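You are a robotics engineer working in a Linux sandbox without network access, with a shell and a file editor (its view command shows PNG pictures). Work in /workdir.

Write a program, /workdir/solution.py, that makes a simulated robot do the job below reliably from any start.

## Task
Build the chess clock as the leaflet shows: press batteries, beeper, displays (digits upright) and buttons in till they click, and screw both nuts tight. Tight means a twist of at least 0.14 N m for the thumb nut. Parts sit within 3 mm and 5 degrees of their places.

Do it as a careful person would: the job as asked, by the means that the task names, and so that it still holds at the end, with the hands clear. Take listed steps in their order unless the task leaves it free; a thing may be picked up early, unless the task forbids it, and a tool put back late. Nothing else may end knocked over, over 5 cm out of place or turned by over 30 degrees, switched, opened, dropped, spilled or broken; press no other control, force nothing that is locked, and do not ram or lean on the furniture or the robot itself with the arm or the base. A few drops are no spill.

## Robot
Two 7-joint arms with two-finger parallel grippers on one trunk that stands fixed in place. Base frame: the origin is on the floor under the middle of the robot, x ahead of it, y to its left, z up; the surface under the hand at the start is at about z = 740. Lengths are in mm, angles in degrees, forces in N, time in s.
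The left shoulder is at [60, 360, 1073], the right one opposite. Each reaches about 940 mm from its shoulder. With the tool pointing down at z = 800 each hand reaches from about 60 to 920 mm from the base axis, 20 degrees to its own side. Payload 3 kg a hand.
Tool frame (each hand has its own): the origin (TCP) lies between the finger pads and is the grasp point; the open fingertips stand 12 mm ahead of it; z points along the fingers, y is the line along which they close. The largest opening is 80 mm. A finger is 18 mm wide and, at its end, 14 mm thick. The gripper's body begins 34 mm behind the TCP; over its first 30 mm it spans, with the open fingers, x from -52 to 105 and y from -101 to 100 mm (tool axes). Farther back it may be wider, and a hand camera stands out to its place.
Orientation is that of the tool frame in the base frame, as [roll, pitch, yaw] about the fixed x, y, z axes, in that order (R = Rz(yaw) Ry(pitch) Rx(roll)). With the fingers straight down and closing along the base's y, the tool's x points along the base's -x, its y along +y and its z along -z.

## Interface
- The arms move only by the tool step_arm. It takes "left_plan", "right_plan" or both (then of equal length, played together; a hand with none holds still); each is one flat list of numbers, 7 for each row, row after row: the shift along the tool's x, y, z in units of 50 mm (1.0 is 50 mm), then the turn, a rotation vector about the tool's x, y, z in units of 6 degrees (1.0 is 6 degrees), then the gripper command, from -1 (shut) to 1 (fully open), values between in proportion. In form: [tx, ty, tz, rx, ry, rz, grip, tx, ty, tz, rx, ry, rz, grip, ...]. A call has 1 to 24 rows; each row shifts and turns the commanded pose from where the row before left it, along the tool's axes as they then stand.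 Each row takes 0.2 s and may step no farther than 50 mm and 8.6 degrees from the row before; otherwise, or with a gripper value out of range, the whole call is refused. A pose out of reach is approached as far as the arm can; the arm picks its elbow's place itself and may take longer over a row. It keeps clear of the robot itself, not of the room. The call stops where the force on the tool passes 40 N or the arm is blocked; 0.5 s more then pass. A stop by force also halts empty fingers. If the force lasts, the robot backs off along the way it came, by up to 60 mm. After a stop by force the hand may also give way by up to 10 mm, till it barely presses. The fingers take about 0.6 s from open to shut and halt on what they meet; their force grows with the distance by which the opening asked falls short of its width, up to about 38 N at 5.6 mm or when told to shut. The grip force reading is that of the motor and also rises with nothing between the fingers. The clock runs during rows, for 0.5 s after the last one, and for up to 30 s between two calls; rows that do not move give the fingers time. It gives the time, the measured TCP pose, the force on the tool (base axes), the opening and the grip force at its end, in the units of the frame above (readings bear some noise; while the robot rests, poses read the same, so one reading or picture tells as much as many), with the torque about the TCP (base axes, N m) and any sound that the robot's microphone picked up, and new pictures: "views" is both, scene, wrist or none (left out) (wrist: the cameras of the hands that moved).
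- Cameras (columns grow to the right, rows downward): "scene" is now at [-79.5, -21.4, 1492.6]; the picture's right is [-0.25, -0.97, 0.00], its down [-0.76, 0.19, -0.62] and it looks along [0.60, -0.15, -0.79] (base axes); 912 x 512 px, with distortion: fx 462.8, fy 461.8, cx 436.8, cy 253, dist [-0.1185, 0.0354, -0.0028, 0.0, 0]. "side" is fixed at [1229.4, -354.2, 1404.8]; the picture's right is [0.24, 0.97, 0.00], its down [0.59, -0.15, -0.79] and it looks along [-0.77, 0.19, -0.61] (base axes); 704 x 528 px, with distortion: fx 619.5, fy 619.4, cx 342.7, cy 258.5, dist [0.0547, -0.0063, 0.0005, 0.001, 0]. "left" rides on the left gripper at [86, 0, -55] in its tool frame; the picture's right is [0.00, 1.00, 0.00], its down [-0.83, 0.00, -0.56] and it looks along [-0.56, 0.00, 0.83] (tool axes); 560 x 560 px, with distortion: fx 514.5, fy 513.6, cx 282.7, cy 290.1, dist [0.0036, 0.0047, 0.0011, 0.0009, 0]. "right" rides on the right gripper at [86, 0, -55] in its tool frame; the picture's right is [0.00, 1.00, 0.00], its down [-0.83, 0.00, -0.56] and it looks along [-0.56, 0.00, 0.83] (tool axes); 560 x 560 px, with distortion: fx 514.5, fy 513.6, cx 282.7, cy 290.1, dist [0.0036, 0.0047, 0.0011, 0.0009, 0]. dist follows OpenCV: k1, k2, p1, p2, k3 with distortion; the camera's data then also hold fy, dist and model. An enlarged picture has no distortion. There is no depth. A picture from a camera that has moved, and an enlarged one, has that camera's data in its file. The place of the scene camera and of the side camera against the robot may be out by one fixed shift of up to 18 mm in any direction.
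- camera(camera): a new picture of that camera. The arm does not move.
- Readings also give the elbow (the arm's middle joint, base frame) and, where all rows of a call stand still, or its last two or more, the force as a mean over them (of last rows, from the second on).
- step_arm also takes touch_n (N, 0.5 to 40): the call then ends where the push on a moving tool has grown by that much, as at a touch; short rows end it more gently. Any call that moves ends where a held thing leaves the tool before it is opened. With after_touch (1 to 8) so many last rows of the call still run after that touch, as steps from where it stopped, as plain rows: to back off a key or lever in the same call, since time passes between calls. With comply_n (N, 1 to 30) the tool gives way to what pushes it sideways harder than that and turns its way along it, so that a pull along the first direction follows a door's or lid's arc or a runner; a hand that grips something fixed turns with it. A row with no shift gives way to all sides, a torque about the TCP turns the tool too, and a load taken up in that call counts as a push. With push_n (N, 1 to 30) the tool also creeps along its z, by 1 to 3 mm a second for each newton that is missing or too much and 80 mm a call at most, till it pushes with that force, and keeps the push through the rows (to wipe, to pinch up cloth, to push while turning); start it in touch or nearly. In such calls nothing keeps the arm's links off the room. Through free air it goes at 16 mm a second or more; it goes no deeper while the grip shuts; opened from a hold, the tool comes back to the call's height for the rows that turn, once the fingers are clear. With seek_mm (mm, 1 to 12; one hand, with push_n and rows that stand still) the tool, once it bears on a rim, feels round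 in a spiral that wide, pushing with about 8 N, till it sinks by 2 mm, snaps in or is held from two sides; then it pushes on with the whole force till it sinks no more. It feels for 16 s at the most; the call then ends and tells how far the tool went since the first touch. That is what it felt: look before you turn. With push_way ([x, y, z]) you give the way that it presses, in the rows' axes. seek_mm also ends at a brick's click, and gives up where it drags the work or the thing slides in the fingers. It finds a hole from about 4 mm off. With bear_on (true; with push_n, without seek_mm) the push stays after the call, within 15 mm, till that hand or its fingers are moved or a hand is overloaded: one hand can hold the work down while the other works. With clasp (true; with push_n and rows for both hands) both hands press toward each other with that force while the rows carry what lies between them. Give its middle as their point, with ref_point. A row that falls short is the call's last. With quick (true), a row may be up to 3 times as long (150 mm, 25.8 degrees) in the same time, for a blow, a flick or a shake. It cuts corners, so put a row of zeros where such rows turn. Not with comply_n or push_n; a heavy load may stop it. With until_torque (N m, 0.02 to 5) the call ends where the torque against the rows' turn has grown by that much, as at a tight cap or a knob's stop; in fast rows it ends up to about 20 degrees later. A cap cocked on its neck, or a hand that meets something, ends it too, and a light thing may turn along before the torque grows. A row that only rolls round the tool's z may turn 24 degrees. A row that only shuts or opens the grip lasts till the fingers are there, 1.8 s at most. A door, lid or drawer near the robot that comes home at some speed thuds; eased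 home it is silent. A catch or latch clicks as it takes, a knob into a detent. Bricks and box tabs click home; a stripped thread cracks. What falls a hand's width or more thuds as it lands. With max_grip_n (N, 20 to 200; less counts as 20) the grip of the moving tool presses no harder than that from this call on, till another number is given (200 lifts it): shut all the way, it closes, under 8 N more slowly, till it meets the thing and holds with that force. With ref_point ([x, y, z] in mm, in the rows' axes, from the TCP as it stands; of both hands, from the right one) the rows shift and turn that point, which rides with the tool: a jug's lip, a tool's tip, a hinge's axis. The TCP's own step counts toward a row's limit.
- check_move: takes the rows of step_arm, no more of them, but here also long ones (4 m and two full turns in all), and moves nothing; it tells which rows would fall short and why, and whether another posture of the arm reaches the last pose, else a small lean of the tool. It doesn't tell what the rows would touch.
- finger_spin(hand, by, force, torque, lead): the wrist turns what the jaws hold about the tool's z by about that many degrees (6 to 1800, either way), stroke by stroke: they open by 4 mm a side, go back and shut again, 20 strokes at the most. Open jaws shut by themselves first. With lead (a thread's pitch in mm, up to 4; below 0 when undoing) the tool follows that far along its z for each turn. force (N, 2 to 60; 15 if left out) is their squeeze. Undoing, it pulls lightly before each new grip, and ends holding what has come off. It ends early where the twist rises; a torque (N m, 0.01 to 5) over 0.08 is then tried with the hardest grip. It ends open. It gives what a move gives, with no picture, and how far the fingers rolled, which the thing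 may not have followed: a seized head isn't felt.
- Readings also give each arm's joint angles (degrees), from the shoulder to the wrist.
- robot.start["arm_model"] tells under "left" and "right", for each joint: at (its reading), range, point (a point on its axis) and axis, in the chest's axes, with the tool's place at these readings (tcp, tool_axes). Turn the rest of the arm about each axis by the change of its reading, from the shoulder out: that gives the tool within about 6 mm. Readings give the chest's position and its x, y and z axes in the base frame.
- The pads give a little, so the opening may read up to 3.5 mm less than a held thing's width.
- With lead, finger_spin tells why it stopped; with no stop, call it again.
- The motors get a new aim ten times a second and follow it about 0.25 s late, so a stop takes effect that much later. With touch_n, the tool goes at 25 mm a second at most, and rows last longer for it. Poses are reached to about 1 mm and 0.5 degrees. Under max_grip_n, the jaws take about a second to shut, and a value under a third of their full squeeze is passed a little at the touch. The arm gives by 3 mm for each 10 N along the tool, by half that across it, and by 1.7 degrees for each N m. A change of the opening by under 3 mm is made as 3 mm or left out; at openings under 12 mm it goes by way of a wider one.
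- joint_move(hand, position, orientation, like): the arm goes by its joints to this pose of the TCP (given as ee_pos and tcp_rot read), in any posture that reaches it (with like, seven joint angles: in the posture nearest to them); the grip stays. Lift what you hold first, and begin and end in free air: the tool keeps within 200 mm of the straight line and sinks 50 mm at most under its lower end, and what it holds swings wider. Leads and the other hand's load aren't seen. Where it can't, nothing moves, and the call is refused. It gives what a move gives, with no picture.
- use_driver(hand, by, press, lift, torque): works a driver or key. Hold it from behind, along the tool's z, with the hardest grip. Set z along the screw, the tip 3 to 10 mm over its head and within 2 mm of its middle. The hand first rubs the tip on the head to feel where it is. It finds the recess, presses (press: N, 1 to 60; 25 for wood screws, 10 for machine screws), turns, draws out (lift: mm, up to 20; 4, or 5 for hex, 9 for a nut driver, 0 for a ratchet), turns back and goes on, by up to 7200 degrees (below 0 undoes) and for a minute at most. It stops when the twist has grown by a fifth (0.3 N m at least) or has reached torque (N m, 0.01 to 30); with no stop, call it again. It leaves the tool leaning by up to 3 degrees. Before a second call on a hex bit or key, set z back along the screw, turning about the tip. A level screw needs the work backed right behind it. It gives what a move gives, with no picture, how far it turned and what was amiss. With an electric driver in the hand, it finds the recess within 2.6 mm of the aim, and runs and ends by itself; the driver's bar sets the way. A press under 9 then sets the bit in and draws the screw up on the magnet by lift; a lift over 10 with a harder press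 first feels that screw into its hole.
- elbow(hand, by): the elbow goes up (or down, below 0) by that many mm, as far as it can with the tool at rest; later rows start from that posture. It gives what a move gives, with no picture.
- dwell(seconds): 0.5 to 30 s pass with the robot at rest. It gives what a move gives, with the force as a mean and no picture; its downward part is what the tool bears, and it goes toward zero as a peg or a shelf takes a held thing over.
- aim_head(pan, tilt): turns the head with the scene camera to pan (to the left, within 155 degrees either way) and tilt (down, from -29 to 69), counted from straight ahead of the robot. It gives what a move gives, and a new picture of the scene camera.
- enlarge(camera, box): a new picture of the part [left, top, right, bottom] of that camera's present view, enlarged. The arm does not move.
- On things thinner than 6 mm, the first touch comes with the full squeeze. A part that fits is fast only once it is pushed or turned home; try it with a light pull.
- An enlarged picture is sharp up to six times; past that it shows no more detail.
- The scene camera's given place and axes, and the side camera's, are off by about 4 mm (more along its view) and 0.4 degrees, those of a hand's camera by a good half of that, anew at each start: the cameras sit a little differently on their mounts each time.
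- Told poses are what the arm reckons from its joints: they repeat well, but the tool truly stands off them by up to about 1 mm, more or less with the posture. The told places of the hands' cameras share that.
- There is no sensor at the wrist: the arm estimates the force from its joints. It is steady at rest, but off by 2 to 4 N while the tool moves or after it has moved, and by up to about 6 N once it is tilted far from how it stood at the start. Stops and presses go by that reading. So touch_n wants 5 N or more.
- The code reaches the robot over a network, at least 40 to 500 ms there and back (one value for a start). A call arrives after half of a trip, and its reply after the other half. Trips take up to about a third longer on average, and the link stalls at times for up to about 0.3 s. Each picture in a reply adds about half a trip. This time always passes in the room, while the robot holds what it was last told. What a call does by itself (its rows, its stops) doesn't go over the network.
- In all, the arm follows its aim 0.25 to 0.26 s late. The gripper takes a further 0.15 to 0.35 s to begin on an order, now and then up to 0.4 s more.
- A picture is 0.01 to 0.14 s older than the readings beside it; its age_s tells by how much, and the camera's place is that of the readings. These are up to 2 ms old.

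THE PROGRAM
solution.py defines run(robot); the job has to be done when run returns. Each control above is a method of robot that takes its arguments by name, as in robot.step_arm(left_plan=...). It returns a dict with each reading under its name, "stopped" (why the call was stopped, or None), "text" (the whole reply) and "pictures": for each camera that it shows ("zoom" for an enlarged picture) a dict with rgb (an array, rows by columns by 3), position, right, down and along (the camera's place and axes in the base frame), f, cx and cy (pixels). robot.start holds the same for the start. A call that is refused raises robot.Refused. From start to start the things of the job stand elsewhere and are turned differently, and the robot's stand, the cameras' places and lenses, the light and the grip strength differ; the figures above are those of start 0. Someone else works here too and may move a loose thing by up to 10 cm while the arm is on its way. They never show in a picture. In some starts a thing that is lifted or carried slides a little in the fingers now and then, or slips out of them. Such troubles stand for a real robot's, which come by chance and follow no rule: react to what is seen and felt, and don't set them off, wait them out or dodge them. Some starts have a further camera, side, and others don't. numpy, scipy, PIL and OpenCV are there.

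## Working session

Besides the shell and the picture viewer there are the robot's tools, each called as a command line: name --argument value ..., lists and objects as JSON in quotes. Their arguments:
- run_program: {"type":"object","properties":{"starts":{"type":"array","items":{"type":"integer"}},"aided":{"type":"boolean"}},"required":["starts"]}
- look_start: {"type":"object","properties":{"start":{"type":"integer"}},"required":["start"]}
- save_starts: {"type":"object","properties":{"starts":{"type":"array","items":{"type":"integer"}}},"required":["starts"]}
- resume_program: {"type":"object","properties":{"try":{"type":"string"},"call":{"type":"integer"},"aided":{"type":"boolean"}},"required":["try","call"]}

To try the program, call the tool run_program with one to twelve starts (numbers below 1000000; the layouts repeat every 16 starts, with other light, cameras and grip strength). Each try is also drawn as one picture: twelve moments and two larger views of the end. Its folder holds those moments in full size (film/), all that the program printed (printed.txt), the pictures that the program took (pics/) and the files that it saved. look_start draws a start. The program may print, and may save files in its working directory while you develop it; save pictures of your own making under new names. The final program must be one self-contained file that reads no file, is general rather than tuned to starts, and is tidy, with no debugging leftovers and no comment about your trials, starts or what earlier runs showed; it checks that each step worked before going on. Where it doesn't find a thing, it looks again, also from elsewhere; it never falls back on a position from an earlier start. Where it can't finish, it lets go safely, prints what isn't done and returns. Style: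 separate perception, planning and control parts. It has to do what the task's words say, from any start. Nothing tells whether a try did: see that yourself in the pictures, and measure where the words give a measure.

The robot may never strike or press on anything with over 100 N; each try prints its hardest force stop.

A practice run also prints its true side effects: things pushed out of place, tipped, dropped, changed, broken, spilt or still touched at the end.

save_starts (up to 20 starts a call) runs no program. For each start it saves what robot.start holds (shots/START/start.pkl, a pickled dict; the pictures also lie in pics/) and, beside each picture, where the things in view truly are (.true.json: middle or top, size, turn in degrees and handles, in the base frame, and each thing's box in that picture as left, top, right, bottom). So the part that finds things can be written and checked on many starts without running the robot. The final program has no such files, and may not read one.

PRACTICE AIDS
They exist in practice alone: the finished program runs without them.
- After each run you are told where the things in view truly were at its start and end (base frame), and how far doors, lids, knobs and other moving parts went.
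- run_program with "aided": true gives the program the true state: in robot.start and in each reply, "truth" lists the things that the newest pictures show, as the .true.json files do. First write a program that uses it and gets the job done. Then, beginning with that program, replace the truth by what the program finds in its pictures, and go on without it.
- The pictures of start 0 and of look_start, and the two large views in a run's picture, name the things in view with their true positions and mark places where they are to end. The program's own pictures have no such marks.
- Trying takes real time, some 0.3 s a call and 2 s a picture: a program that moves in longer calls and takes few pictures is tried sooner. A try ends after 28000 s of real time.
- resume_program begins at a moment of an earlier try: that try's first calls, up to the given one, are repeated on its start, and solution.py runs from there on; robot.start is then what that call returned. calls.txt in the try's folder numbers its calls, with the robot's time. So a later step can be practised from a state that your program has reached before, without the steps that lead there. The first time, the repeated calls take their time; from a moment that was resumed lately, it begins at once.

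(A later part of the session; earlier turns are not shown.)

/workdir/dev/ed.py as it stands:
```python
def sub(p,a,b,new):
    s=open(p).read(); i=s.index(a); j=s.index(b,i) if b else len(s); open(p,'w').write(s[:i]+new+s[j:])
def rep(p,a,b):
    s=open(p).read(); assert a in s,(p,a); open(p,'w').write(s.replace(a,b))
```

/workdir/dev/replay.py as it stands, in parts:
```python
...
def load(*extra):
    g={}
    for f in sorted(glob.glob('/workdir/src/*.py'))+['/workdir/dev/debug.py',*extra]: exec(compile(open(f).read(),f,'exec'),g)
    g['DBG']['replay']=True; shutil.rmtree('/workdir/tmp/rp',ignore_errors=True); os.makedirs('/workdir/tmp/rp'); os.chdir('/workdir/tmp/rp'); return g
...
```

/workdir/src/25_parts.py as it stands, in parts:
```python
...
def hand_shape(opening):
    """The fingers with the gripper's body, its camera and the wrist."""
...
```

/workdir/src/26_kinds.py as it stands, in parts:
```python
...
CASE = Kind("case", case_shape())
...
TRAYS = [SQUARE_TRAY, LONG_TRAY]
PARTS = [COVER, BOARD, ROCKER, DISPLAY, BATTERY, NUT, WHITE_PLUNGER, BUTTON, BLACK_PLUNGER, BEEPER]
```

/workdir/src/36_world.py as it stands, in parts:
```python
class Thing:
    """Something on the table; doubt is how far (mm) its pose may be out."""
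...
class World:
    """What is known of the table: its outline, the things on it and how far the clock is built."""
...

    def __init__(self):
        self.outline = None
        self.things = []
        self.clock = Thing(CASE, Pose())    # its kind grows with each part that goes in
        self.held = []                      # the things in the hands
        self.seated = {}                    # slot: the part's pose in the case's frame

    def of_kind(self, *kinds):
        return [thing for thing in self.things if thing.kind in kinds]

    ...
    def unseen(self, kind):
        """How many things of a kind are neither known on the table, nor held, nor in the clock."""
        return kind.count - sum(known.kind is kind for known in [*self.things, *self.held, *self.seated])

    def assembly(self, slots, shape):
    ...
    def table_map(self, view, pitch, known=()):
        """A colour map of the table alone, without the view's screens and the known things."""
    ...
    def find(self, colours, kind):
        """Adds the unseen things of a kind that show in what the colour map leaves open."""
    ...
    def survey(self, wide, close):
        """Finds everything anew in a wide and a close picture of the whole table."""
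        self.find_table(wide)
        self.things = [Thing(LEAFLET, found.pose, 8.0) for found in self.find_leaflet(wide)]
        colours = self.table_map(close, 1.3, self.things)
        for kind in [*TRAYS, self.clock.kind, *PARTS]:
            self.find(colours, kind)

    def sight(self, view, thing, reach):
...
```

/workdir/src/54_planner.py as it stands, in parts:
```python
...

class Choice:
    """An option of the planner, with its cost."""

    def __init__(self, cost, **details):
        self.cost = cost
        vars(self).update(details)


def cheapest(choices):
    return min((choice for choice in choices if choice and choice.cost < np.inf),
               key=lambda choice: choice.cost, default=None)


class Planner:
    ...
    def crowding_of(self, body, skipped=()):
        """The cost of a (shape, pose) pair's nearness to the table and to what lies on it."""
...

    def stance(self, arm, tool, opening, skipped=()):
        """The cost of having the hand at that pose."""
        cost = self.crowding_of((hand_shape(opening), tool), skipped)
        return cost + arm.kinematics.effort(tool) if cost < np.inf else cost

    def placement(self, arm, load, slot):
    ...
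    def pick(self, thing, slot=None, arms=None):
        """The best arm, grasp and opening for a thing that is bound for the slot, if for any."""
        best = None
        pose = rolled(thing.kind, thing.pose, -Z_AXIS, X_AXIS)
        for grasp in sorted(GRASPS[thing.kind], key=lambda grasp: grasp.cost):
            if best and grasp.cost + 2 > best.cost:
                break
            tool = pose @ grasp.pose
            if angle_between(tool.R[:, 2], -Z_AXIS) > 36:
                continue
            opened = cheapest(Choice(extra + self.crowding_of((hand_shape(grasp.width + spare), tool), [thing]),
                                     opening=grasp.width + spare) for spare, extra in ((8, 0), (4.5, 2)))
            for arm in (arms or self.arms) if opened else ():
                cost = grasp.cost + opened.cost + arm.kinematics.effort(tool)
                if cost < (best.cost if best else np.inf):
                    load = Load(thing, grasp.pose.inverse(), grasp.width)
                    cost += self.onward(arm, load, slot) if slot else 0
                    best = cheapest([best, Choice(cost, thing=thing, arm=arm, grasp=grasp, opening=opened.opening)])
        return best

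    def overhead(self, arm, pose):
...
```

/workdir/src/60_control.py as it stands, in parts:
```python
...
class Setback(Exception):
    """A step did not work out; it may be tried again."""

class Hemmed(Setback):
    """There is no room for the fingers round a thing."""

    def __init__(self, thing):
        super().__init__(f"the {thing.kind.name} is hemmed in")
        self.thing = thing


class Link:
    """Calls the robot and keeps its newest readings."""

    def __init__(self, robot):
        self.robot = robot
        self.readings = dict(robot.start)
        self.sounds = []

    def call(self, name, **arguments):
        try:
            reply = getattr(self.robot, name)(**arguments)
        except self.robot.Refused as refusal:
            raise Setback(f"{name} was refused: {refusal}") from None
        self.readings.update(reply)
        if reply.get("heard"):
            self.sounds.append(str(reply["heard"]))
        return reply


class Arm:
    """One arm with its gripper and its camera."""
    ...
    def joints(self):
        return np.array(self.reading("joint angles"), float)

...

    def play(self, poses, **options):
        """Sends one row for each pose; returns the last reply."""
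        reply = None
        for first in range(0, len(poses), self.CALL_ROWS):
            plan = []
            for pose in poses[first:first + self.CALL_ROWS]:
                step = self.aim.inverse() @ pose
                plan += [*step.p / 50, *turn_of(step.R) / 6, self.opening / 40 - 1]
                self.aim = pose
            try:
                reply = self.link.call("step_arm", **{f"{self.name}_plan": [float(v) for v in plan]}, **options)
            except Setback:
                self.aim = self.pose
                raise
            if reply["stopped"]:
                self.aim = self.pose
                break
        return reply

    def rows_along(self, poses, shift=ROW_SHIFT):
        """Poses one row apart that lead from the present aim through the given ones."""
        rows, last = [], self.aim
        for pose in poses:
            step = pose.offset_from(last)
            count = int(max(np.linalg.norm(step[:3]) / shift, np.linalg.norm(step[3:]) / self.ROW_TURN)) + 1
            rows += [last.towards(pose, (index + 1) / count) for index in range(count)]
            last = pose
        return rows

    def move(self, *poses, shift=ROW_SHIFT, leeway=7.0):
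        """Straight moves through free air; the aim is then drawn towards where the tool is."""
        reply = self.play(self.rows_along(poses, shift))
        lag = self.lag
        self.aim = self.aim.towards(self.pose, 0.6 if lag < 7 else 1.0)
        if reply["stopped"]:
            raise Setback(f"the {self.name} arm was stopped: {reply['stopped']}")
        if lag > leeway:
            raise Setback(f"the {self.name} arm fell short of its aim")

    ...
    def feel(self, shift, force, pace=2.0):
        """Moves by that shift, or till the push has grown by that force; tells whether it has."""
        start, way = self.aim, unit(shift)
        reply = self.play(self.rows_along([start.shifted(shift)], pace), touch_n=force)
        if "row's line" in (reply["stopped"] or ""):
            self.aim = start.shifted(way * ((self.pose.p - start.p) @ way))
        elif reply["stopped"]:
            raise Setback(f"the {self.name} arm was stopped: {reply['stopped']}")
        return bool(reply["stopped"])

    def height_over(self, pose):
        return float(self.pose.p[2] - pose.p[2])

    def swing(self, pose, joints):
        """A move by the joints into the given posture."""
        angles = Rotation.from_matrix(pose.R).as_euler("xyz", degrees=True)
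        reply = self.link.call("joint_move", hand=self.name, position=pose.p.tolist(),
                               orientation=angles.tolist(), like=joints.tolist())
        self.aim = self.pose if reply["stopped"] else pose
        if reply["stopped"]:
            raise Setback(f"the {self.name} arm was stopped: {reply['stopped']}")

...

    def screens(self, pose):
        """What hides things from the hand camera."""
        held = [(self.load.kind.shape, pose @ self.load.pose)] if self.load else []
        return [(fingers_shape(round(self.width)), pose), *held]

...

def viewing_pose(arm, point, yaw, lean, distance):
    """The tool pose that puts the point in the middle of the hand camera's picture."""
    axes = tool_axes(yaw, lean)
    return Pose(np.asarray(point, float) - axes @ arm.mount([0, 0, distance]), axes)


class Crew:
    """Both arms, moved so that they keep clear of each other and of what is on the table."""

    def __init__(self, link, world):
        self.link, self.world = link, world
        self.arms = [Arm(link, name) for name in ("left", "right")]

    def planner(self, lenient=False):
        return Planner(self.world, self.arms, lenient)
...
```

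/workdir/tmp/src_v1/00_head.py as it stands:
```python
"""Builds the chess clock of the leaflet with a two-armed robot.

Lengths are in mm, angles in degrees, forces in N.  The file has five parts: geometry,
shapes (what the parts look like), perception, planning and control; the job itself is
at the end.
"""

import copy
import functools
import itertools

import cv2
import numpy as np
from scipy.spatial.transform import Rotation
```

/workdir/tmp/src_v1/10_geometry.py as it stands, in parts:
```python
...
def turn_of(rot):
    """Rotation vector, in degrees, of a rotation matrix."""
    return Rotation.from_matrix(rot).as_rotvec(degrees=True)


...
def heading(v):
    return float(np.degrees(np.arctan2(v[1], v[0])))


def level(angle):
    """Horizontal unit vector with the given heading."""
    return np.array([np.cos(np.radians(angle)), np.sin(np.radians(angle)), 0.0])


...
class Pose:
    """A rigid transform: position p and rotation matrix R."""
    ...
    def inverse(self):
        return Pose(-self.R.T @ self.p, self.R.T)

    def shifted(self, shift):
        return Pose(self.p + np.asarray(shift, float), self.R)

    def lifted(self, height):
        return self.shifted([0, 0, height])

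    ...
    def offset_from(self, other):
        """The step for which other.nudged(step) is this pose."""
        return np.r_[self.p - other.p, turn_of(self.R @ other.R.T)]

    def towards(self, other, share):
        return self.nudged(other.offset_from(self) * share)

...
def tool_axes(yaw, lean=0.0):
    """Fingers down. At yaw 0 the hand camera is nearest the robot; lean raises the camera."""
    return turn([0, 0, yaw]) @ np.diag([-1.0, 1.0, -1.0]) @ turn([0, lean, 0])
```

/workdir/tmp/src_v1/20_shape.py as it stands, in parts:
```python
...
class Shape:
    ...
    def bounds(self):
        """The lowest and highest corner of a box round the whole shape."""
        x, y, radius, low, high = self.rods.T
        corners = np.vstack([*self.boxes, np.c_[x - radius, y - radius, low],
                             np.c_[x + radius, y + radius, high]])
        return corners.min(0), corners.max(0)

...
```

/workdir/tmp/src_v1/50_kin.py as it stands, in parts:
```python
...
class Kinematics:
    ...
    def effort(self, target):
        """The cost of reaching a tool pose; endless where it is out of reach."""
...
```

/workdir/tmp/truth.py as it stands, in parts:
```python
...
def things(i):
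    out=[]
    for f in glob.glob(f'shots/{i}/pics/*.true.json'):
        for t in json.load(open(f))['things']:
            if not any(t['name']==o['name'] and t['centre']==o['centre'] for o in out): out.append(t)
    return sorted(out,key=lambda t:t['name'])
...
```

```bash
cd /workdir && cat src/32_search.py src/25_parts.py
```

```text
class Sighting:
    """A pose of a kind of thing, and how well a view bears it out (1 is perfect)."""

    def __init__(self, kind, pose, score):
        self.kind, self.pose, self.score = kind, pose, score

    @property
    def centre(self):
        return self.pose(self.kind.middle)


class Stencil:
    """The colours that a shape gives a coarse grid of pixels, with a rim of ground round it."""

    CELLS = 40

    def __init__(self, view, kind, pose):
        centre = pose(kind.middle)
        self.step = view.scale(centre) * kind.span / self.CELLS
        self.origin = view.project(centre)
        corners = (view.project(pose(kind.shape.corners)) - self.origin) / self.step
        self.low = np.floor(corners.min(0).clip(-self.CELLS)).astype(int) - 3
        self.cells = pixel_grid(self.low, corners.max(0).clip(None, self.CELLS) + 4, 1)
        self.pixels = self.origin + self.step * self.cells
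        names = view.expected_colours(kind.shape, pose, self.pixels)
        near = cv2.dilate((names != "").astype(np.uint8), np.ones((5, 5), np.uint8)) > 0
        self.weights = colour_weights(names, kind.shape.colour) * near[..., None]
        groups = [(names == name) & near for name in np.unique(names) if name != "any"]
        whole = sum(np.sqrt(group.sum()) for group in groups if (self.weights[group] > 0).any())
        for group in groups:
            own = (self.weights[group] > 0).any()
            self.weights[group] /= np.sqrt(group.sum()) * whole if own else 1.6 * max(group.sum(), 20)


def visible_colours(view, pixels, depth):
    """Colour shares at the pixels, and which of the pixels show things at that depth at all."""
    points = view.camera.p + depth * view.rays(pixels.reshape(-1, 2))
    free = view.contains(pixels) & ~view.hidden(points).reshape(pixels.shape[:-1])
    return view.colours(pixels), free


def colour_support(view, kind, pose):
    """How well the colours in the picture agree with the shape at that pose."""
    stencil = Stencil(view, kind, pose)
    shares, free = visible_colours(view, stencil.pixels, view.depth(pose(kind.middle)))
    seen = np.maximum(stencil.weights[free], 0).sum()
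    return float((stencil.weights * shares)[free].sum() / max(seen, 0.4))


def mark_support(view, shape, pose):
    """From -1 to 1: whether the shape's dark marks are there, if the view can show them."""
    contrasts = []
    for pair in shape.marks:
        pair = np.array(pair, float)
        if view.shows(pose(pair)).all() and not shape.hides(pose.inverse()(view.camera.p), pair, 0).any():
            dark, light = tints(sample(view.smooth, view.project(pose(pair))[None]))[0, :, 2]
            contrasts.append(np.clip((light - dark) / 0.2 - 1, -1, 1))
    return float(np.mean(contrasts)) if contrasts else 0.0


def judge(view, kind, pose):
    score = (colour_support(view, kind, pose) + edge_support([view], kind.shape, pose)) / 2
    return Sighting(kind, pose, score + 0.1 * mark_support(view, kind.shape, pose))


def rest_poses(kind, rest, yaws):
    if kind.round and rest.tilt % 180 < 1:
        yaws = [0]
    return [flat_pose([0, 0, 0], yaw) @ rest for yaw in yaws]


def stencil_matches(view, kind, pixel, floor, reach, poses):
    """For each resting pose, its best place within reach (mm) of a pixel, with its score."""
    matches, seen = [], {}
    for pose in poses:
        middle = pose(kind.middle)
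        level_z = floor + middle[2]
        centre = view.at_height(pixel, level_z)
        stencil = Stencil(view, kind, pose.shifted(centre - middle))
        shift = int(reach * Stencil.CELLS / kind.span) + 1
        edge = Stencil.CELLS + 5 + shift
        if round(level_z) not in seen:
            pixels = pixel + stencil.step * pixel_grid([-edge] * 2, [edge + 1] * 2, 1)
            shares, free = visible_colours(view, pixels, view.depth(centre))
            seen[round(level_z)] = np.where(free[..., None], shares, np.float32(0.3))
        left, top = stencil.low + edge - shift
        rows, columns = np.array(stencil.weights.shape[:2]) + 2 * shift
        window = seen[round(level_z)][top:top + rows, left:left + columns]
        scores = sum(cv2.matchTemplate(np.ascontiguousarray(window[..., index]),
                                       np.ascontiguousarray(stencil.weights[..., index]), cv2.TM_CCORR)
                     for index in np.flatnonzero(stencil.weights.any((0, 1))))
        _, score, _, cell = cv2.minMaxLoc(scores)
        found = view.at_height(pixel + stencil.step * (np.array(cell) - shift), level_z)
        matches.append((score, pose.shifted(found - middle)))
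    return matches


ASKEW = 12.0                                # the tilt of a thing that has come to lie on others


def resting_spread(kind, sway):
    return [10, 10, 0.4 + sway * kind.span / 200, sway, sway, 15]


def stages_for(kind):
    """Matching stages that begin with a reach to suit the kind's size."""
    wide = [(True, kind.span * share) for share in (0.06, 0.04) if kind.span * share > 6]
    return wide + [stage for stage in ROUGH_STAGES if stage[1] < kind.span / 7] + FINE_STAGES[:3]


def settled(view, kind, pose):
    """The sighting that a rough pose leads to; askew only if it will not do as it rests."""
    sighting = judge(view, kind, fit([view], kind.shape, pose, resting_spread(kind, kind.sway), stages_for(kind)))
    if 0.2 < sighting.score < 0.62 and kind in PARTS:
        askew = judge(view, kind, fit([view], kind.shape, pose, resting_spread(kind, ASKEW), stages_for(kind)))
        askew.score -= 0.05
        return max(sighting, askew, key=lambda rival: rival.score)
    return sighting


def best_near(view, kind, pixel, floor, reach, yaws=range(0, 360, 12)):
    """The best sighting of a kind within reach (mm) of a pixel, resting on that floor."""
    rivals = []
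    for rest in kind.rests:
        matches = stencil_matches(view, kind, pixel, floor, reach, rest_poses(kind, rest, yaws))
        score, pose = max(matches, key=lambda match: match[0])
        rivals.append((score, pose, rest))
        turned = [match for match in matches if abs(wrap(turn_of(match[1].R @ pose.R.T)[2])) > 150]
        if turned and kind is not BATTERY and kind is not ROCKER:
            rivals.append((*max(turned, key=lambda match: match[0]), rest))
    bar = max(0.2, max(rival[0] for rival in rivals) - 0.2)
    sightings = []
    for score, pose, rest in rivals:
        if score >= bar:
            sightings.append(settled(view, kind, pose))
            sightings[-1].score -= 0.0 if rest is kind.rests[0] else 0.03
    return max(sightings, key=lambda sighting: sighting.score, default=None)


class ColourMap:
    """A view's colours at a coarse pitch, with what is already accounted for struck out."""

    def __init__(self, view, pitch):
        self.view = view
        self.step = pitch * view.scale(view.at_height(view.size / 2, TABLE_Z))
        self.pixels = pixel_grid([0, 0], view.size, self.step)
        self.shares = view.colours(self.pixels)
        self.open = np.ones(self.pixels.shape[:2], bool)

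    def strike(self, shape, pose, grounds=(), margin=2):
        """Strikes out a thing, but for those of its colours on which another thing would show."""
        corners = self.view.project(pose(shape.corners))
        inside = np.ones_like(self.open)
        if self.view.depth(pose(shape.corners)).min() > 1:
            inside = ((self.pixels >= corners.min(0)) & (self.pixels <= corners.max(0))).all(-1)
        covered = np.zeros(self.open.shape, np.uint8)
        covered[inside] = ~np.isin(self.view.expected_colours(shape, pose, self.pixels[inside]), ("", *grounds))
        self.open &= cv2.dilate(covered, np.ones((2 * margin + 1,) * 2, np.uint8)) == 0

    def blobs(self, colours, least, solid=False):
        """Middle pixel and size (mm) of each patch of these colours with at least that area (mm2)."""
        share = sum(self.shares[..., COLOURS.index(colour)] for colour in colours)
        mask = ((cv2.blur(share, (3, 3)) > 0.45) & self.open).astype(np.uint8)
        if solid:
            mask = cv2.morphologyEx(mask, cv2.MORPH_OPEN, np.ones((7, 7), np.uint8))
        _, _, stats, middles = cv2.connectedComponentsWithStats(mask)
        found = []
        for (*_, width, height, area), middle in zip(stats[1:], middles[1:]):
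            pixel = middle * self.step
            pitch = self.step / self.view.scale(self.view.at_height(pixel, TABLE_Z))
            if area * pitch ** 2 >= least:
                found.append((pixel, max(width, height) * pitch))
        return found


def case_shape():
    """Origin under the middle; x to the clock's right, y to its back."""
    shape = Shape("red", 2.5)
    shape.box(0, 0, 170, 100, 0, 6)
    shape.rect(0, 0, 169.9, 99.9, 26)
    shape.rect(0, 0, 164.1, 94.1, 26)
    shape.uprights(0, 0, 169.9, 99.9, 2, 26)
    shape.ring(0, -14, 10.15, 10)
    shape.ring(0, -14, 8.2, 10)
    for side in (-1, 1):
        shape.box(0, side * 48.5, 170, 3, 0, 26)
        shape.box(side * 83.5, 0, 3, 100, 0, 26)
        shape.lathe(side * 73, -32, [(5, 6), (5, 23)], [1])
        shape.lathe(side * 73, -32, [(2.5, 23), (2.5, 47.5), (1.5, 49)], [], "any")
        shape.block(side * 54, 34, 5.8, 9.6, 6, 24)
        shape.box(0, 34 + side * 8.1, 11.8, 4.3, 6, 27.8)
        for x in (20, 73):
            shape.block(side * x, 12, 5.7, 5.7, 6, 23)
        for x in (13.6, 66.4):
            shape.block(side * x, -14, 1.75, 10, 6, 19.9, "any")
        for x in (23, 57):
            shape.box(side * x, -14, 5.7, 20, 6, 7, "black")
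            for y in (-23.2, -4.8):
                shape.block(side * x, y, 5.7, 2.8, 6, 15.6, "black")
        for y in (25.9, 42.1):
            shape.block(side * 4.2, y, 3.4, 4.3, 27.8, 34)
    return shape


def cover_shape():
    shape = Shape("red", 2.5)
    shape.block(0, 0, 170, 100, 0, 15)
    shape.box(0, 34, 128, 24, 15, 28)
    shape.box(0, 34, 140, 12, 15, 28)
    for z in (15, 28):
        shape.rect(0, 34, 139.8, 23.9, z, 7)
    for side, colour in ((-1, "white"), (1, "black")):
        shape.patch(side * 42, -2, 60.4, 26.4, 15, "other")
        shape.patch(side * 30, 34, 14, 14, 28, colour)
        shape.spot(side * 50, 34, 4.6, 28, "other")
        for x, radius in ((13, 7.4), (39, 7.4), (73, 3)):
            shape.spot(side * x, -32, radius, 15, "other")
    return shape


def board_shape():
    shape = Shape("green", 2.0)
    shape.box(0, 0, 160, 60, 0, 2)
    shape.rect(0, 0, 160, 60, 2, 3)
    shape.block(0, 12, 15.9, 24.1, 2, 14, "black", 0.5)
    for side in (-1, 1):
        shape.spot(side * 73, -18, 3, 2, "other")
        shape.patch(side * 42, 12, 44, 6, 2, "brass")
        for x in (13, 39):
            shape.lathe(side * x, -18, [(2.5, 2), (2.5, 8), (1.6, 9)], [2], "any")
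        for end in (-1, 1):
            shape.block(side * 42 + end * 30.3, 12, 2, 28.6, 2, 5, "black")
            for y in (-1.3, 25.3):
                shape.block(side * 42 + end * 20.8, y, 18, 2, 2, 5, "black")
    return shape


def display_shape():
    """Its marks lie on strokes of "5:00" where the face would be blank if it were upside down."""
    shape = Shape("glass", 1.5)
    shape.block(0, 0, 58, 24, 0, 14, "black", 1.1)
    shape.patch(0, 0, 54.9, 20.9, 14, "glass")
    shape.box(0, 0, 40, 15, 14, 14.1, "any")
    for x, y in ((6.6, 1.8), (17.6, 2.0), (10.8, -3.0), (-14.0, 1.2)):
        shape.marks.append(([x, y, 14.2], [-x, -y, 14.2]))
    return shape


def battery_shape():
    shape = Shape("orange", 1.2)
    shape.lathe(0, 0, [(7.25, -21), (7.25, 21)], [0, 1])
    shape.lathe(0, 0, [(7.25, -25.05), (7.25, -21)], [0], "any")
    shape.lathe(0, 0, [(7.25, 21), (7.25, 25.05)], [1], "any")
    for end in (-1, 1):
        shape.ring(0, 0, 6.9, end * 25.1)
    return shape


def beeper_shape():
    shape = Shape("black", 1.0)
    shape.lathe(0, 0, [(7.4, 0), (8, 1), (8, 14.3), (7.4, 15)], [1, 2, 3])
    shape.spot(0, 0, 1.6, 15, "any")
    shape.marks = [(4 * level(angle) + 15.2 * Z_AXIS, 15.2 * Z_AXIS) for angle in range(0, 360, 90)]
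    return shape


GROOVE_Z = 7.05


def button_shape():
    """The hole is at the lower end, and a fine groove runs round it."""
    shape = Shape("cream", 0.8)
    shape.lathe(0, 0, [(6.1, 0), (6.5, 0.4), (6.5, 20), (5.05, 22)], [0, 1, 3])
    shape.spot(0, 0, 3.5, 0, "any")
    shape.ring(0, 0, 6.5, GROOVE_Z)
    for angle in range(0, 360, 60):
        shape.marks.append((level(angle) - 0.2 * Z_AXIS, 4.8 * level(angle) - 0.2 * Z_AXIS))
    return shape


def nut_shape():
    shape = Shape("brass", 1.0)
    shape.lathe(0, 0, [(5.8, 0), (5.8, 4.1), (9.9, 4.1), (9.9, 13.5), (9.55, 14)], [0, 2, 3, 4])
    for z in (0, 14):
        shape.spot(0, 0, 2.8, z, "any")
    return shape


def plunger_shape(colour):
    shape = Shape(colour, 1.0)
    shape.lathe(0, 0, [(3, 0), (4, 1.3), (4, 25)], [1], "any")
    shape.lathe(0, 0, [(11, 25), (11, 35), (9, 37)], [0, 1, 2])
    return shape


def rocker_shape():
    """Origin in the middle of the axle, which runs along y."""
    shape = Shape("white", 2.0)
    shape.block(0, 0, 119.9, 9.9, -5, 5, radius=0.75)
    shape.rect(0, 0, 119.9, 9.9, -5, radius=-0.75)
    shape.box(0, 0, 3, 20, -1.5, 1.5, "any")
    return shape


def square_tray_shape():
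    shape = Shape("wood", 4.0)
    shape.block(0, 0, 220, 210, 0, 8)
    for x in (-57, 57):
        shape.block(x, 63, 7.5, 48, 8, 17)
    for x in (-58, 39):
        shape.block(x, 1, 40, 14, 8, 12)
    for x, y in itertools.product((-68, 9), (-39.3, -58)):
        shape.block(x, y, 30, 3, 8, 12)
    return shape


def long_tray_shape():
    shape = Shape("wood", 4.0)
    shape.block(0, 0, 270, 150, 0, 8)
    for x in (-100, -20):
        shape.block(x, 38, 6, 20, 8, 15)
    for x in (53, 108):
        shape.lathe(x, 38, [(8, 8), (8, 18)], [1])
        shape.spot(x, 38, 4.5, 18, "any")
    return shape


def leaflet_shape():
    """The printed plate, with its origin at the middle of its foot."""
    shape = Shape("white", 8.0)
    shape.box(0, 151, 423, 302, -3, 0)
    shape.rect(0, 151, 423, 302, 0)
    shape.box(0, 150, 380, 250, 0, 0.1, "any")
    return shape


FINGERTIP = 12.0


@functools.cache
def fingers_shape(opening):
    """The two fingers in the tool frame."""
    shape = Shape("black", 2.5)
    for side in (-1, 1):
        for width, inner, outer, low, high in ((18, 0, 14, -6, FINGERTIP), (20, 5, 20, -15, -6), (22, 7, 25, -34, -15)):
            shape.block(0, side * (opening + inner + outer) / 2, width, outer - inner, low, high)
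    return shape


@functools.cache
def hand_shape(opening):
    """The fingers with the gripper's body, its camera and the wrist."""
    shape = Shape("black", 10.0)
    shape.include(fingers_shape(opening), Pose())
    shape.block(0, 0, 46, 202, -44, -34)
    shape.block(0, 0, 62, 202, -112, -44)
    shape.block(-40, 0, 24, 40, -86, -45)
    shape.block(93, 0, 32, 30, -88, -52)
    shape.block(55, 0, 60, 12, -102, -70)
    shape.block(0, 0, 96, 184, -150, -112)
    shape.lathe(0, 0, [(65, -270), (65, -150)], [0, 1])
    return shape
```

```bash
cd /workdir && ls shots | head -40 | tr '\n' ' '; ls shots/0 shots/0/pics; python3 - <<'E'
import json,glob,numpy as np
for s in range(16):
    T=json.load(open(glob.glob(f'shots/{s}/pics/*scene*.true.json')[0]))
    T=T if isinstance(T,list) else T.get('things',T)
    if s==0: print([t['name'] for t in T], T[0])
    c=next(t for t in T if 'case' in t['name']); p=np.array(c['centre'][:2]); y=np.radians(c['yaw']); R=np.array([[np.cos(y),-np.sin(y)],[np.sin(y),np.cos(y)]])
    S=np.array([(-73,-32),(73,-32),(-50,34),(50,34)])@R.T+p
    d=lambda P,sy:np.linalg.norm(P-[60,sy],axis=-1)
    far=[(t['name'][:8],int(d(np.array(t['centre'][:2]),360)),int(d(np.array(t['centre'][:2]),-360))) for t in T if min(d(np.array(t['centre'][:2]),360),d(np.array(t['centre'][:2]),-360))>740 and 'leaflet' not in t['name']]
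    print(s,p,c['yaw'],'L',int(d(S,360).min()),int(d(S,360).max()),'R',int(d(S,-360).min()),int(d(S,-360).max()),far)
E
```

```text
0 1 10 11 12 13 14 15 2 3 4 5 6 7 8 9 shots/0:
pics
start.pkl

shots/0/pics:
000_left.json
000_left.png
000_left.true.json
000_right.json
000_right.png
000_right.true.json
000_scene.json
000_scene.png
000_scene.true.json
000_side.json
000_side.png
000_side.true.json
['clock case', 'circuit board', 'rocker bar', 'clock cover', 'white plunger', 'black plunger', 'battery', 'battery', 'beeper', 'clock display', 'clock display', 'push button', 'push button', 'push button', 'push button', 'thumb nut'] {'name': 'clock case', 'centre': [690.0, -85.0, 764.0], 'size': [170.0, 100.0, 49.0], 'yaw': 90.0, 'tilt': 0, 'foot_top_z': [740.0, 789.0], 'box': [341, 162, 423, 214]}
0 [690. -85.] 90.0 L 715 840 R 637 747 []
1 [532. -36.] -176.0 L 542 675 R 512 651 []
2 [790. -53.] -90.0 L 776 893 R 736 843 [('clock ca', 838, 791), ('circuit ', 797, 979), ('clock co', 1075, 778), ('black pl', 983, 784)]
3 [746. -32.] -89.0 L 726 845 R 702 812 [('clock ca', 790, 760), ('push but', 893, 822)]
4 [610. -30.] -90.0 L 607 731 R 578 696 [('push but', 816, 761)]
5 [587. -93.] -87.0 L 622 754 R 534 642 []
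6 [ 518. -144.] -76.0 L 601 741 R 465 551 []
7 [725.   7.] -90.0 L 692 806 R 697 813 [('clock ca', 752, 759), ('clock co', 1040, 820), ('white pl', 888, 793), ('black pl', 938, 828), ('clock di', 788, 982), ('push but', 867, 825)]
8 [801.  42.] -89.0 L 749 858 R 782 896 [('clock ca', 806, 843), ('clock co', 944, 773), ('battery', 821, 994)]
9 [646. -56.] 89.0 L 662 787 R 607 724 [('push but', 1078, 840), ('push but', 936, 808)]
10 [660. -30.] -90.0 L 650 771 R 623 739 [('circuit ', 754, 899), ('clock co', 996, 744), ('clock di', 819, 760)]
11 [553. -17.] 177.0 L 542 681 R 540 678 [('black pl', 963, 749)]
12 [656.  73.] 1.0 L 601 741 R 658 797 [('push but', 806, 869), ('push but', 801, 778)]
13 [633.  39.] -91.0 L 596 710 R 630 755 [('push but', 749, 820)]
14 [635.  65.] 11.0 L 585 723 R 635 774 [('clock co', 1042, 791), ('push but', 850, 772)]
15 [671.  12.] -178.0 L 624 763 R 655 794 []
```

```bash
cd /workdir && cat src/30_view.py | sed -n 1,130p; cat src/34_calibrate.py
```

```text
class View:
    """An undistorted picture with its camera; correction is the camera's error on its mount."""

    def __init__(self, picture, correction=None, palette=None):
        self.focal = np.array([picture["f"], picture.get("fy", picture["f"])], float)
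        self.centre = np.array([picture["cx"], picture["cy"]], float)
        self.rgb = np.ascontiguousarray(picture["rgb"])
        if "dist" in picture:
            matrix = np.diag([*self.focal, 1.0])
            matrix[:2, 2] = self.centre
            self.rgb = cv2.undistort(self.rgb, matrix, np.array(picture["dist"], float))
        self.size = np.array(self.rgb.shape[1::-1])
        self.told = camera_pose(picture)
        self.camera = self.told @ (correction or Pose())
        self.smooth = cv2.GaussianBlur(self.rgb.astype(np.float32), (0, 0), 0.8)
        self.palette = palette or Palette(self.rgb)
        self.screens = []                   # (shape, pose) of things that hide parts of the view

    def screened(self, screens):
        """The same view with more things in the way."""
        view = copy.copy(self)
        view.screens = self.screens + screens
        return view

    def project(self, points):
        local = self.camera.inverse()(points)
        return local[..., :2] / np.maximum(local[..., 2:], 1e-3) * self.focal + self.centre

    def rays(self, pixels):
        """Directions through the pixels, each one unit deep."""
        flat = (np.asarray(pixels, float) - self.centre) / self.focal
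        return np.concatenate([flat, np.ones_like(flat[..., :1])], -1) @ self.camera.R.T

    def at_height(self, pixels, z):
        rays = self.rays(pixels)
        return self.camera.p + rays * ((z - self.camera.p[2]) / rays[..., 2:])

    def depth(self, points):
        return (np.asarray(points, float) - self.camera.p) @ self.camera.R[:, 2]

    def scale(self, point):
        """Pixels per mm at that point."""
        return float(self.focal[0] / max(self.depth(point), 1.0))

    def contains(self, pixels, margin=0.0):
        return ((pixels >= margin) & (pixels <= self.size - 1 - margin)).all(-1)

    def hidden(self, points, skin=-0.6):
        covered = np.zeros(len(points), bool)
        for shape, pose in self.screens:
            inverse = pose.inverse()
            covered |= shape.hides(inverse(self.camera.p), inverse(points), skin)
        return covered

    def shows(self, points):
        points = np.atleast_2d(points)
        return self.contains(self.project(points)) & ~self.hidden(points)

    def expected_colours(self, shape, pose, pixels):
        """The colours that the shape would give these pixels."""
        names = shape.colours_along(pose.inverse()(self.camera.p), self.rays(pixels.reshape(-1, 2)) @ pose.R)
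        return names.reshape(pixels.shape[:-1])

    def colours(self, pixels):
        return self.palette.shares(sample(self.smooth, pixels))


def camera_pose(picture):
    axes = np.array([picture["right"], picture["down"], picture["along"]], float).T
    left, _, right = np.linalg.svd(axes)
    return Pose(picture["position"], left @ right)


def stitched(pictures):
    """One picture from enlarged parts of the same view."""
    focal = float(np.median([picture["f"] for picture in pictures]))
    spans = [np.array([[0, 0], np.array(picture["rgb"].shape[1::-1]) - 1]) - [picture["cx"], picture["cy"]]
             for picture in pictures]
    corners = np.vstack([span * focal / picture["f"] for span, picture in zip(spans, pictures)])
    centre, size = -corners.min(0), np.ptp(corners, axis=0).astype(int)
    rgb = np.zeros((size[1], size[0], 3), np.uint8)
    for picture in pictures:
        gain = focal / picture["f"]
        shift = centre - gain * np.array([picture["cx"], picture["cy"]])
        cv2.warpAffine(np.ascontiguousarray(picture["rgb"]), np.c_[gain * np.eye(2), shift], size.tolist(),
                       rgb, cv2.INTER_LINEAR, cv2.BORDER_TRANSPARENT)
    return {**pictures[0], "rgb": rgb, "f": focal, "cx": centre[0], "cy": centre[1]}


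def sample(image, pixels):
    """Bilinear values of an image at a two-dimensional array of pixel places."""
    pixels = pixels.astype(np.float32)
    return cv2.remap(image, pixels[..., 0], pixels[..., 1], cv2.INTER_LINEAR,
                     borderMode=cv2.BORDER_REPLICATE)


def pixel_grid(low, high, step):
    return np.stack(np.meshgrid(np.arange(low[0], high[0], step), np.arange(low[1], high[1], step)), -1)


class Edges:
    """The edge points of a shape that a view shows, and where the picture has their edges."""

    def __init__(self, view, shape, pose):
        self.view, self.shape, self.pose = view, shape, pose
        self.scale = view.scale(pose.p)
        eye = pose.inverse()(view.camera.p)
        sharp, tangents, shifts = shape.edges(eye)
        points = sharp + shifts
        pixels = view.project(pose(points))
        along = view.project(pose(points + 0.1 * tangents)) - pixels
        keep = view.contains(pixels, 4) & (np.linalg.norm(along, axis=1) > 0.025 * self.scale)
        keep[keep] = ~shape.hides(eye, sharp[keep]) & ~view.hidden(pose(sharp[keep]))
        self.points, self.pixels = points[keep], pixels[keep]
        self.normals = unit(along[keep]) @ np.array([[0.0, 1.0], [-1.0, 0.0]])
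        self.found = np.zeros(len(self.points))
        self.weights = np.zeros(len(self.points))

    def __len__(self):
        return len(self.points)

    def _profiles(self, offsets, breadth):
        sideways = self.normals[:, ::-1] * [1, -1]
        line = self.pixels[:, None] + offsets[None, :, None] * self.normals[:, None]
        return sum(sample(self.view.smooth, line + shift * sideways[:, None])
                   for shift in (-breadth, 0, breadth)) / 3

    def match_colour(self, reach):
        """Finds along each normal, within reach (mm), where the colours change as they should."""
        sides = [self.view.expected_colours(self.shape, self.pose, self.pixels + step * self.scale * self.normals)
def calibrate(views, targets, doubt):
    """A camera's error on its mount, known to doubt (mm), and the poses of what it sees.

    Each target is a shape, its rough pose and the spread of that pose.
    """
    spreads = [[doubt] * 3 + [0.4] * 3] + [[0.2] * 3 + [0.04] * 3] * len(views)
    spreads += [spread for _, _, spread in targets]
    firmness = np.array(spreads, float).ravel() ** -2
    state, first_target = np.zeros((len(spreads), 6)), 1 + len(views)
    start = views[0].told.inverse() @ views[0].camera

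    def arrange():
        correction = start.nudged(state[0])
        for view, error in zip(views, state[1:]):
            view.camera = view.told.nudged(error) @ correction
        return correction, [pose.nudged(step) for (_, pose, _), step in zip(targets, state[first_target:])]

    for by_colour, reach in ROUGH_STAGES + FINE_STAGES:
        matches = [(index, seen) for index, pose in enumerate(arrange()[1])
                   for seen in matched_edges(views, targets[index][0], pose, by_colour, reach)]
        for _ in range(3):
            poses = arrange()[1]
            matrix, pull = np.diag(firmness), -firmness * state.ravel()
            for index, seen in matches:
                misses, camera = seen.misses(poses[index]), seen.view.camera
                slopes = np.zeros((len(seen), *state.shape))
                slopes[:, first_target + index] = seen.slopes(poses[index])
                shift = -slopes[:, first_target + index, :3]
                swing = np.radians(np.cross(poses[index](seen.points) - camera.p, shift))
                slopes[:, 0] = np.c_[shift @ seen.view.told.R, swing @ seen.view.told.R]
                slopes[:, 1 + views.index(seen.view)] = np.c_[shift, swing]
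                slopes = slopes.reshape(len(seen), -1)
                weighted = slopes.T * seen.trust(misses, reach)
                matrix += weighted @ slopes
                pull -= weighted @ misses
            state += np.linalg.solve(matrix, pull).reshape(state.shape)
    return arrange()
```

```bash
cd /workdir && cat dev/ed.py && cp -r src tmp/src_v2 && python3 - <<'E'
import sys; sys.path.insert(0,'dev')
from ed import *
rep('src/00_head.py','import copy\n','import contextlib\nimport copy\n')
# ---- world
p='src/36_world.py'
rep(p,'''    def __init__(self):
        self.outline = None
        self.things = []
        self.clock = Thing(CASE, Pose())    # its kind grows with each part that goes in
        self.held = []                      # the things in the hands
        self.seated = {}                    # slot: the part's pose in the case's frame
''','''    def __init__(self, hands):
        self.hands = hands
        self.outline = None
        self.things = []
        self.clock = Thing(CASE, None)      # its kind grows with each part that goes in
        self.seated = {}                    # slot: the part's pose in the case's frame
        self.mishaps = []                   # the picks that have failed
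''')
rep(p,'''        return kind.count - sum(known.kind is kind for known in [*self.things, *self.held, *self.seated])
''','''        held = {hand.load.thing for hand in self.hands if hand.load}
        return kind.count - sum(known.kind is kind for known in [*self.things, *held, *self.seated])

    def mishaps_at(self, thing):
        return [pick for pick in self.mishaps
                if pick.thing.kind is thing.kind and np.linalg.norm(pick.thing.centre - thing.centre) < 10]

    def lying_on(self, pose):
        """The loose parts that lie within or close to the case's outline at that pose."""
        return [thing for thing in self.of_kind(*PARTS)
                if (np.abs(pose.inverse()(thing.centre))[:2] < CASE.shape.bounds[1][:2]).all()]
''')
rep(p,'''        for kind in [*TRAYS, self.clock.kind, *PARTS]:
            self.find(colours, kind)
''','''        for kind in [*TRAYS, self.clock.kind]:
            self.find(colours, kind)
        if self.clock.pose and self.unseen(self.clock.kind) > 0:
            self.things.append(self.clock)  # hidden for now, as under a part that fell on it
        for kind in PARTS:
            self.find(colours, kind)

    def discover(self, view):
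        """Adds the parts that have been unseen so far and show in this view."""
        if any(self.unseen(kind) > 0 for kind in PARTS):
            colours = self.table_map(view, 1.3, self.things)
            for kind in PARTS:
                self.find(colours, kind)
''')
rep(p,'the loose parts that lie within or close to'.capitalize(),'The loose parts that lie within')
# ---- planner
p='src/54_planner.py'
rep(p,'''    def stance(self, arm, tool, opening, skipped=()):
        """The cost of having the hand at that pose."""
        cost = self.crowding_of((hand_shape(opening), tool), skipped)
        return cost + arm.kinematics.effort(tool) if cost < np.inf else cost
''','''    def reach(self, arm, tool):
        """The cost of an arm's posture, and of its being far over on the other arm's side."""
        return arm.kinematics.effort(tool) + max(-arm.side * tool.p[1] - 150, 0) / 20

    def stance(self, arm, tool, opening, skipped=()):
        """The cost of having the hand at that pose."""
        cost = self.crowding_of((hand_shape(opening), tool), skipped)
        return cost + self.reach(arm, tool) if cost < np.inf else cost

    def repetition(self, arm, thing, tool):
        """The cost of trying what has failed before."""
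        return sum(5 + 3 * (pick.arm is arm) + 6 * (np.linalg.norm(tool.offset_from(pick.tool)) < 20)
                   for pick in self.world.mishaps_at(thing))
''')
rep(p,'''                cost = grasp.cost + opened.cost + arm.kinematics.effort(tool)
''','''                cost = grasp.cost + opened.cost + self.reach(arm, tool) + self.repetition(arm, thing, tool)
''')
rep(p,'''                    best = cheapest([best, Choice(cost, thing=thing, arm=arm, grasp=grasp, opening=opened.opening)])
        return best
''','''                    best = cheapest([best, Choice(cost, thing=thing, arm=arm, grasp=grasp, tool=tool, opening=opened.opening)])
        return best

    def upright_at(self, point, opening, yaw):
        """The handiest arm and pose, with the fingers down and square to the yaw, at a point."""
        poses = [Pose(point, tool_axes(yaw + quarter)) for quarter in range(0, 360, 90)]
        return cheapest(Choice(self.stance(arm, pose, opening) + np.linalg.norm(pose.offset_from(arm.aim)) / 60,
                               arm=arm, pose=pose) for arm in self.arms for pose in poses)

    def vantage(self, point):
        """An arm and a pose from which its camera looks as steeply as may be down at a point."""
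        options = []
        for arm, yaw, lean in itertools.product(self.arms, (0, -90, 90), (34, 20, 5)):
            pose = viewing_pose(arm, point, heading(point - arm.kinematics.shoulder) + yaw, lean, 320)
            options.append(Choice(self.stance(arm, pose, 80) - lean / 4, arm=arm, pose=pose))
        return cheapest(options)

    def way_out(self, arm, thing):
        """The shift that takes a thing best away from its neighbours and towards the arm."""
        def cost(shift):
            return sum(self.crowding_of((thing.kind.shape, thing.pose.shifted(share * shift).lifted(3)), [thing])
                       for share in (0.3, 1)) + np.linalg.norm(thing.centre + shift - arm.kinematics.shoulder) / 20

        return min((25 * level(angle) for angle in range(0, 360, 30)), key=cost)
''')
# viewing_pose belongs to planning
s=open('src/60_control.py').read(); a=s.index('def viewing_pose'); b=s.index('class Crew'); vp=s[a:b]; open('src/60_control.py','w').write(s[:a]+s[b:])
rep(p,'class Choice:',vp+'class Choice:')
# ---- control
p='src/60_control.py'
sub(p,'class Hemmed','class Link:','')
sub(p,'    def play(self','    def rows_along','''    def command(self, name, aim, **arguments):
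        """A call that is to take the tool to the aim; returns why it was stopped, if it was."""
        stopped = self.link.call(name, **arguments)["stopped"] or ""
        self.aim = self.pose if stopped or aim is None else aim
        if "left the tool" in stopped:
            self.load = None
        return stopped

    def expect(self, stopped, reason=None):
        """Any stop is a setback, but for one with that reason; tells whether there was one."""
        if stopped and not (reason and reason in stopped):
            raise Setback(f"the {self.name} arm was stopped: {stopped}")
        return bool(stopped)

    def play(self, poses, **options):
        """Sends one row for each pose; returns why they were stopped, if they were."""
        for first in range(0, len(poses), self.CALL_ROWS):
            part, plan = poses[first:first + self.CALL_ROWS], []
            for last, pose in zip([self.aim, *part], part):
                step = last.inverse() @ pose
                plan += [float(value) for value in (*step.p / 50, *turn_of(step.R) / 6, self.opening / 40 - 1)]
            stopped = self.command("step_arm", part[-1], **{f"{self.name}_plan": plan}, **options)
            if stopped:
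                return stopped
        return ""

''')
rep(p,'''        reply = self.play(self.rows_along(poses, shift))
        lag = self.lag
        self.aim = self.aim.towards(self.pose, 0.6 if lag < 7 else 1.0)
        if reply["stopped"]:
            raise Setback(f"the {self.name} arm was stopped: {reply['stopped']}")
''','''        self.expect(self.play(self.rows_along(poses, shift)))
        lag = self.lag
        self.aim = self.aim.towards(self.pose, 0.6 if lag < 7 else 1.0)
''')
sub(p,'        reply = self.play(self.rows_along([start.shifted','    def height_over','''        touched = self.expect(self.play(self.rows_along([start.shifted(shift)], pace), touch_n=force), "row's line")
        if touched:
            self.aim = start.shifted(way * ((self.pose.p - start.p) @ way))
        return touched

''')
sub(p,'        reply = self.link.call("joint_move"','    def screens','''        self.expect(self.command("joint_move", pose, hand=self.name, position=pose.p.tolist(),
                                 orientation=angles.tolist(), like=joints.tolist()))

    def set_opening(self, opening):
        self.opening = float(np.clip(opening, 0, 80))
        self.play([self.aim])

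''')
rep(p,'''    def __init__(self, link, world):
        self.link, self.world = link, world
        self.arms = [Arm(link, name) for name in ("left", "right")]
''','''    def __init__(self, link):
        self.link = link
        self.arms = [Arm(link, name) for name in ("left", "right")]
        self.world = World(self.arms)
''')
E
grep -n "def play" -A16 src/60_control.py | head -30; grep -n "lying_on" -A4 src/36_world.py
```

```text
def sub(p,a,b,new):
    s=open(p).read(); i=s.index(a); j=s.index(b,i) if b else len(s); open(p,'w').write(s[:i]+new+s[j:])
def rep(p,a,b):
    s=open(p).read(); assert a in s,(p,a); open(p,'w').write(s.replace(a,b))
91:    def play(self, poses, **options):
92-        """Sends one row for each pose; returns why they were stopped, if they were."""
93-        for first in range(0, len(poses), self.CALL_ROWS):
94-            part, plan = poses[first:first + self.CALL_ROWS], []
95-            for last, pose in zip([self.aim, *part], part):
96-                step = last.inverse() @ pose
97-                plan += [float(value) for value in (*step.p / 50, *turn_of(step.R) / 6, self.opening / 40 - 1)]
98-            stopped = self.command("step_arm", part[-1], **{f"{self.name}_plan": plan}, **options)
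99-            if stopped:
100-                return stopped
101-        return ""
102-
103-    def rows_along(self, poses, shift=ROW_SHIFT):
104-        """Poses one row apart that lead from the present aim through the given ones."""
105-        rows, last = [], self.aim
106-        for pose in poses:
107-            step = pose.offset_from(last)
57:    def lying_on(self, pose):
58-        """The loose parts that lie within the case's outline at that pose."""
59-        return [thing for thing in self.of_kind(*PARTS)
60-                if (np.abs(pose.inverse()(thing.centre))[:2] < CASE.shape.bounds[1][:2]).all()]
61-
```

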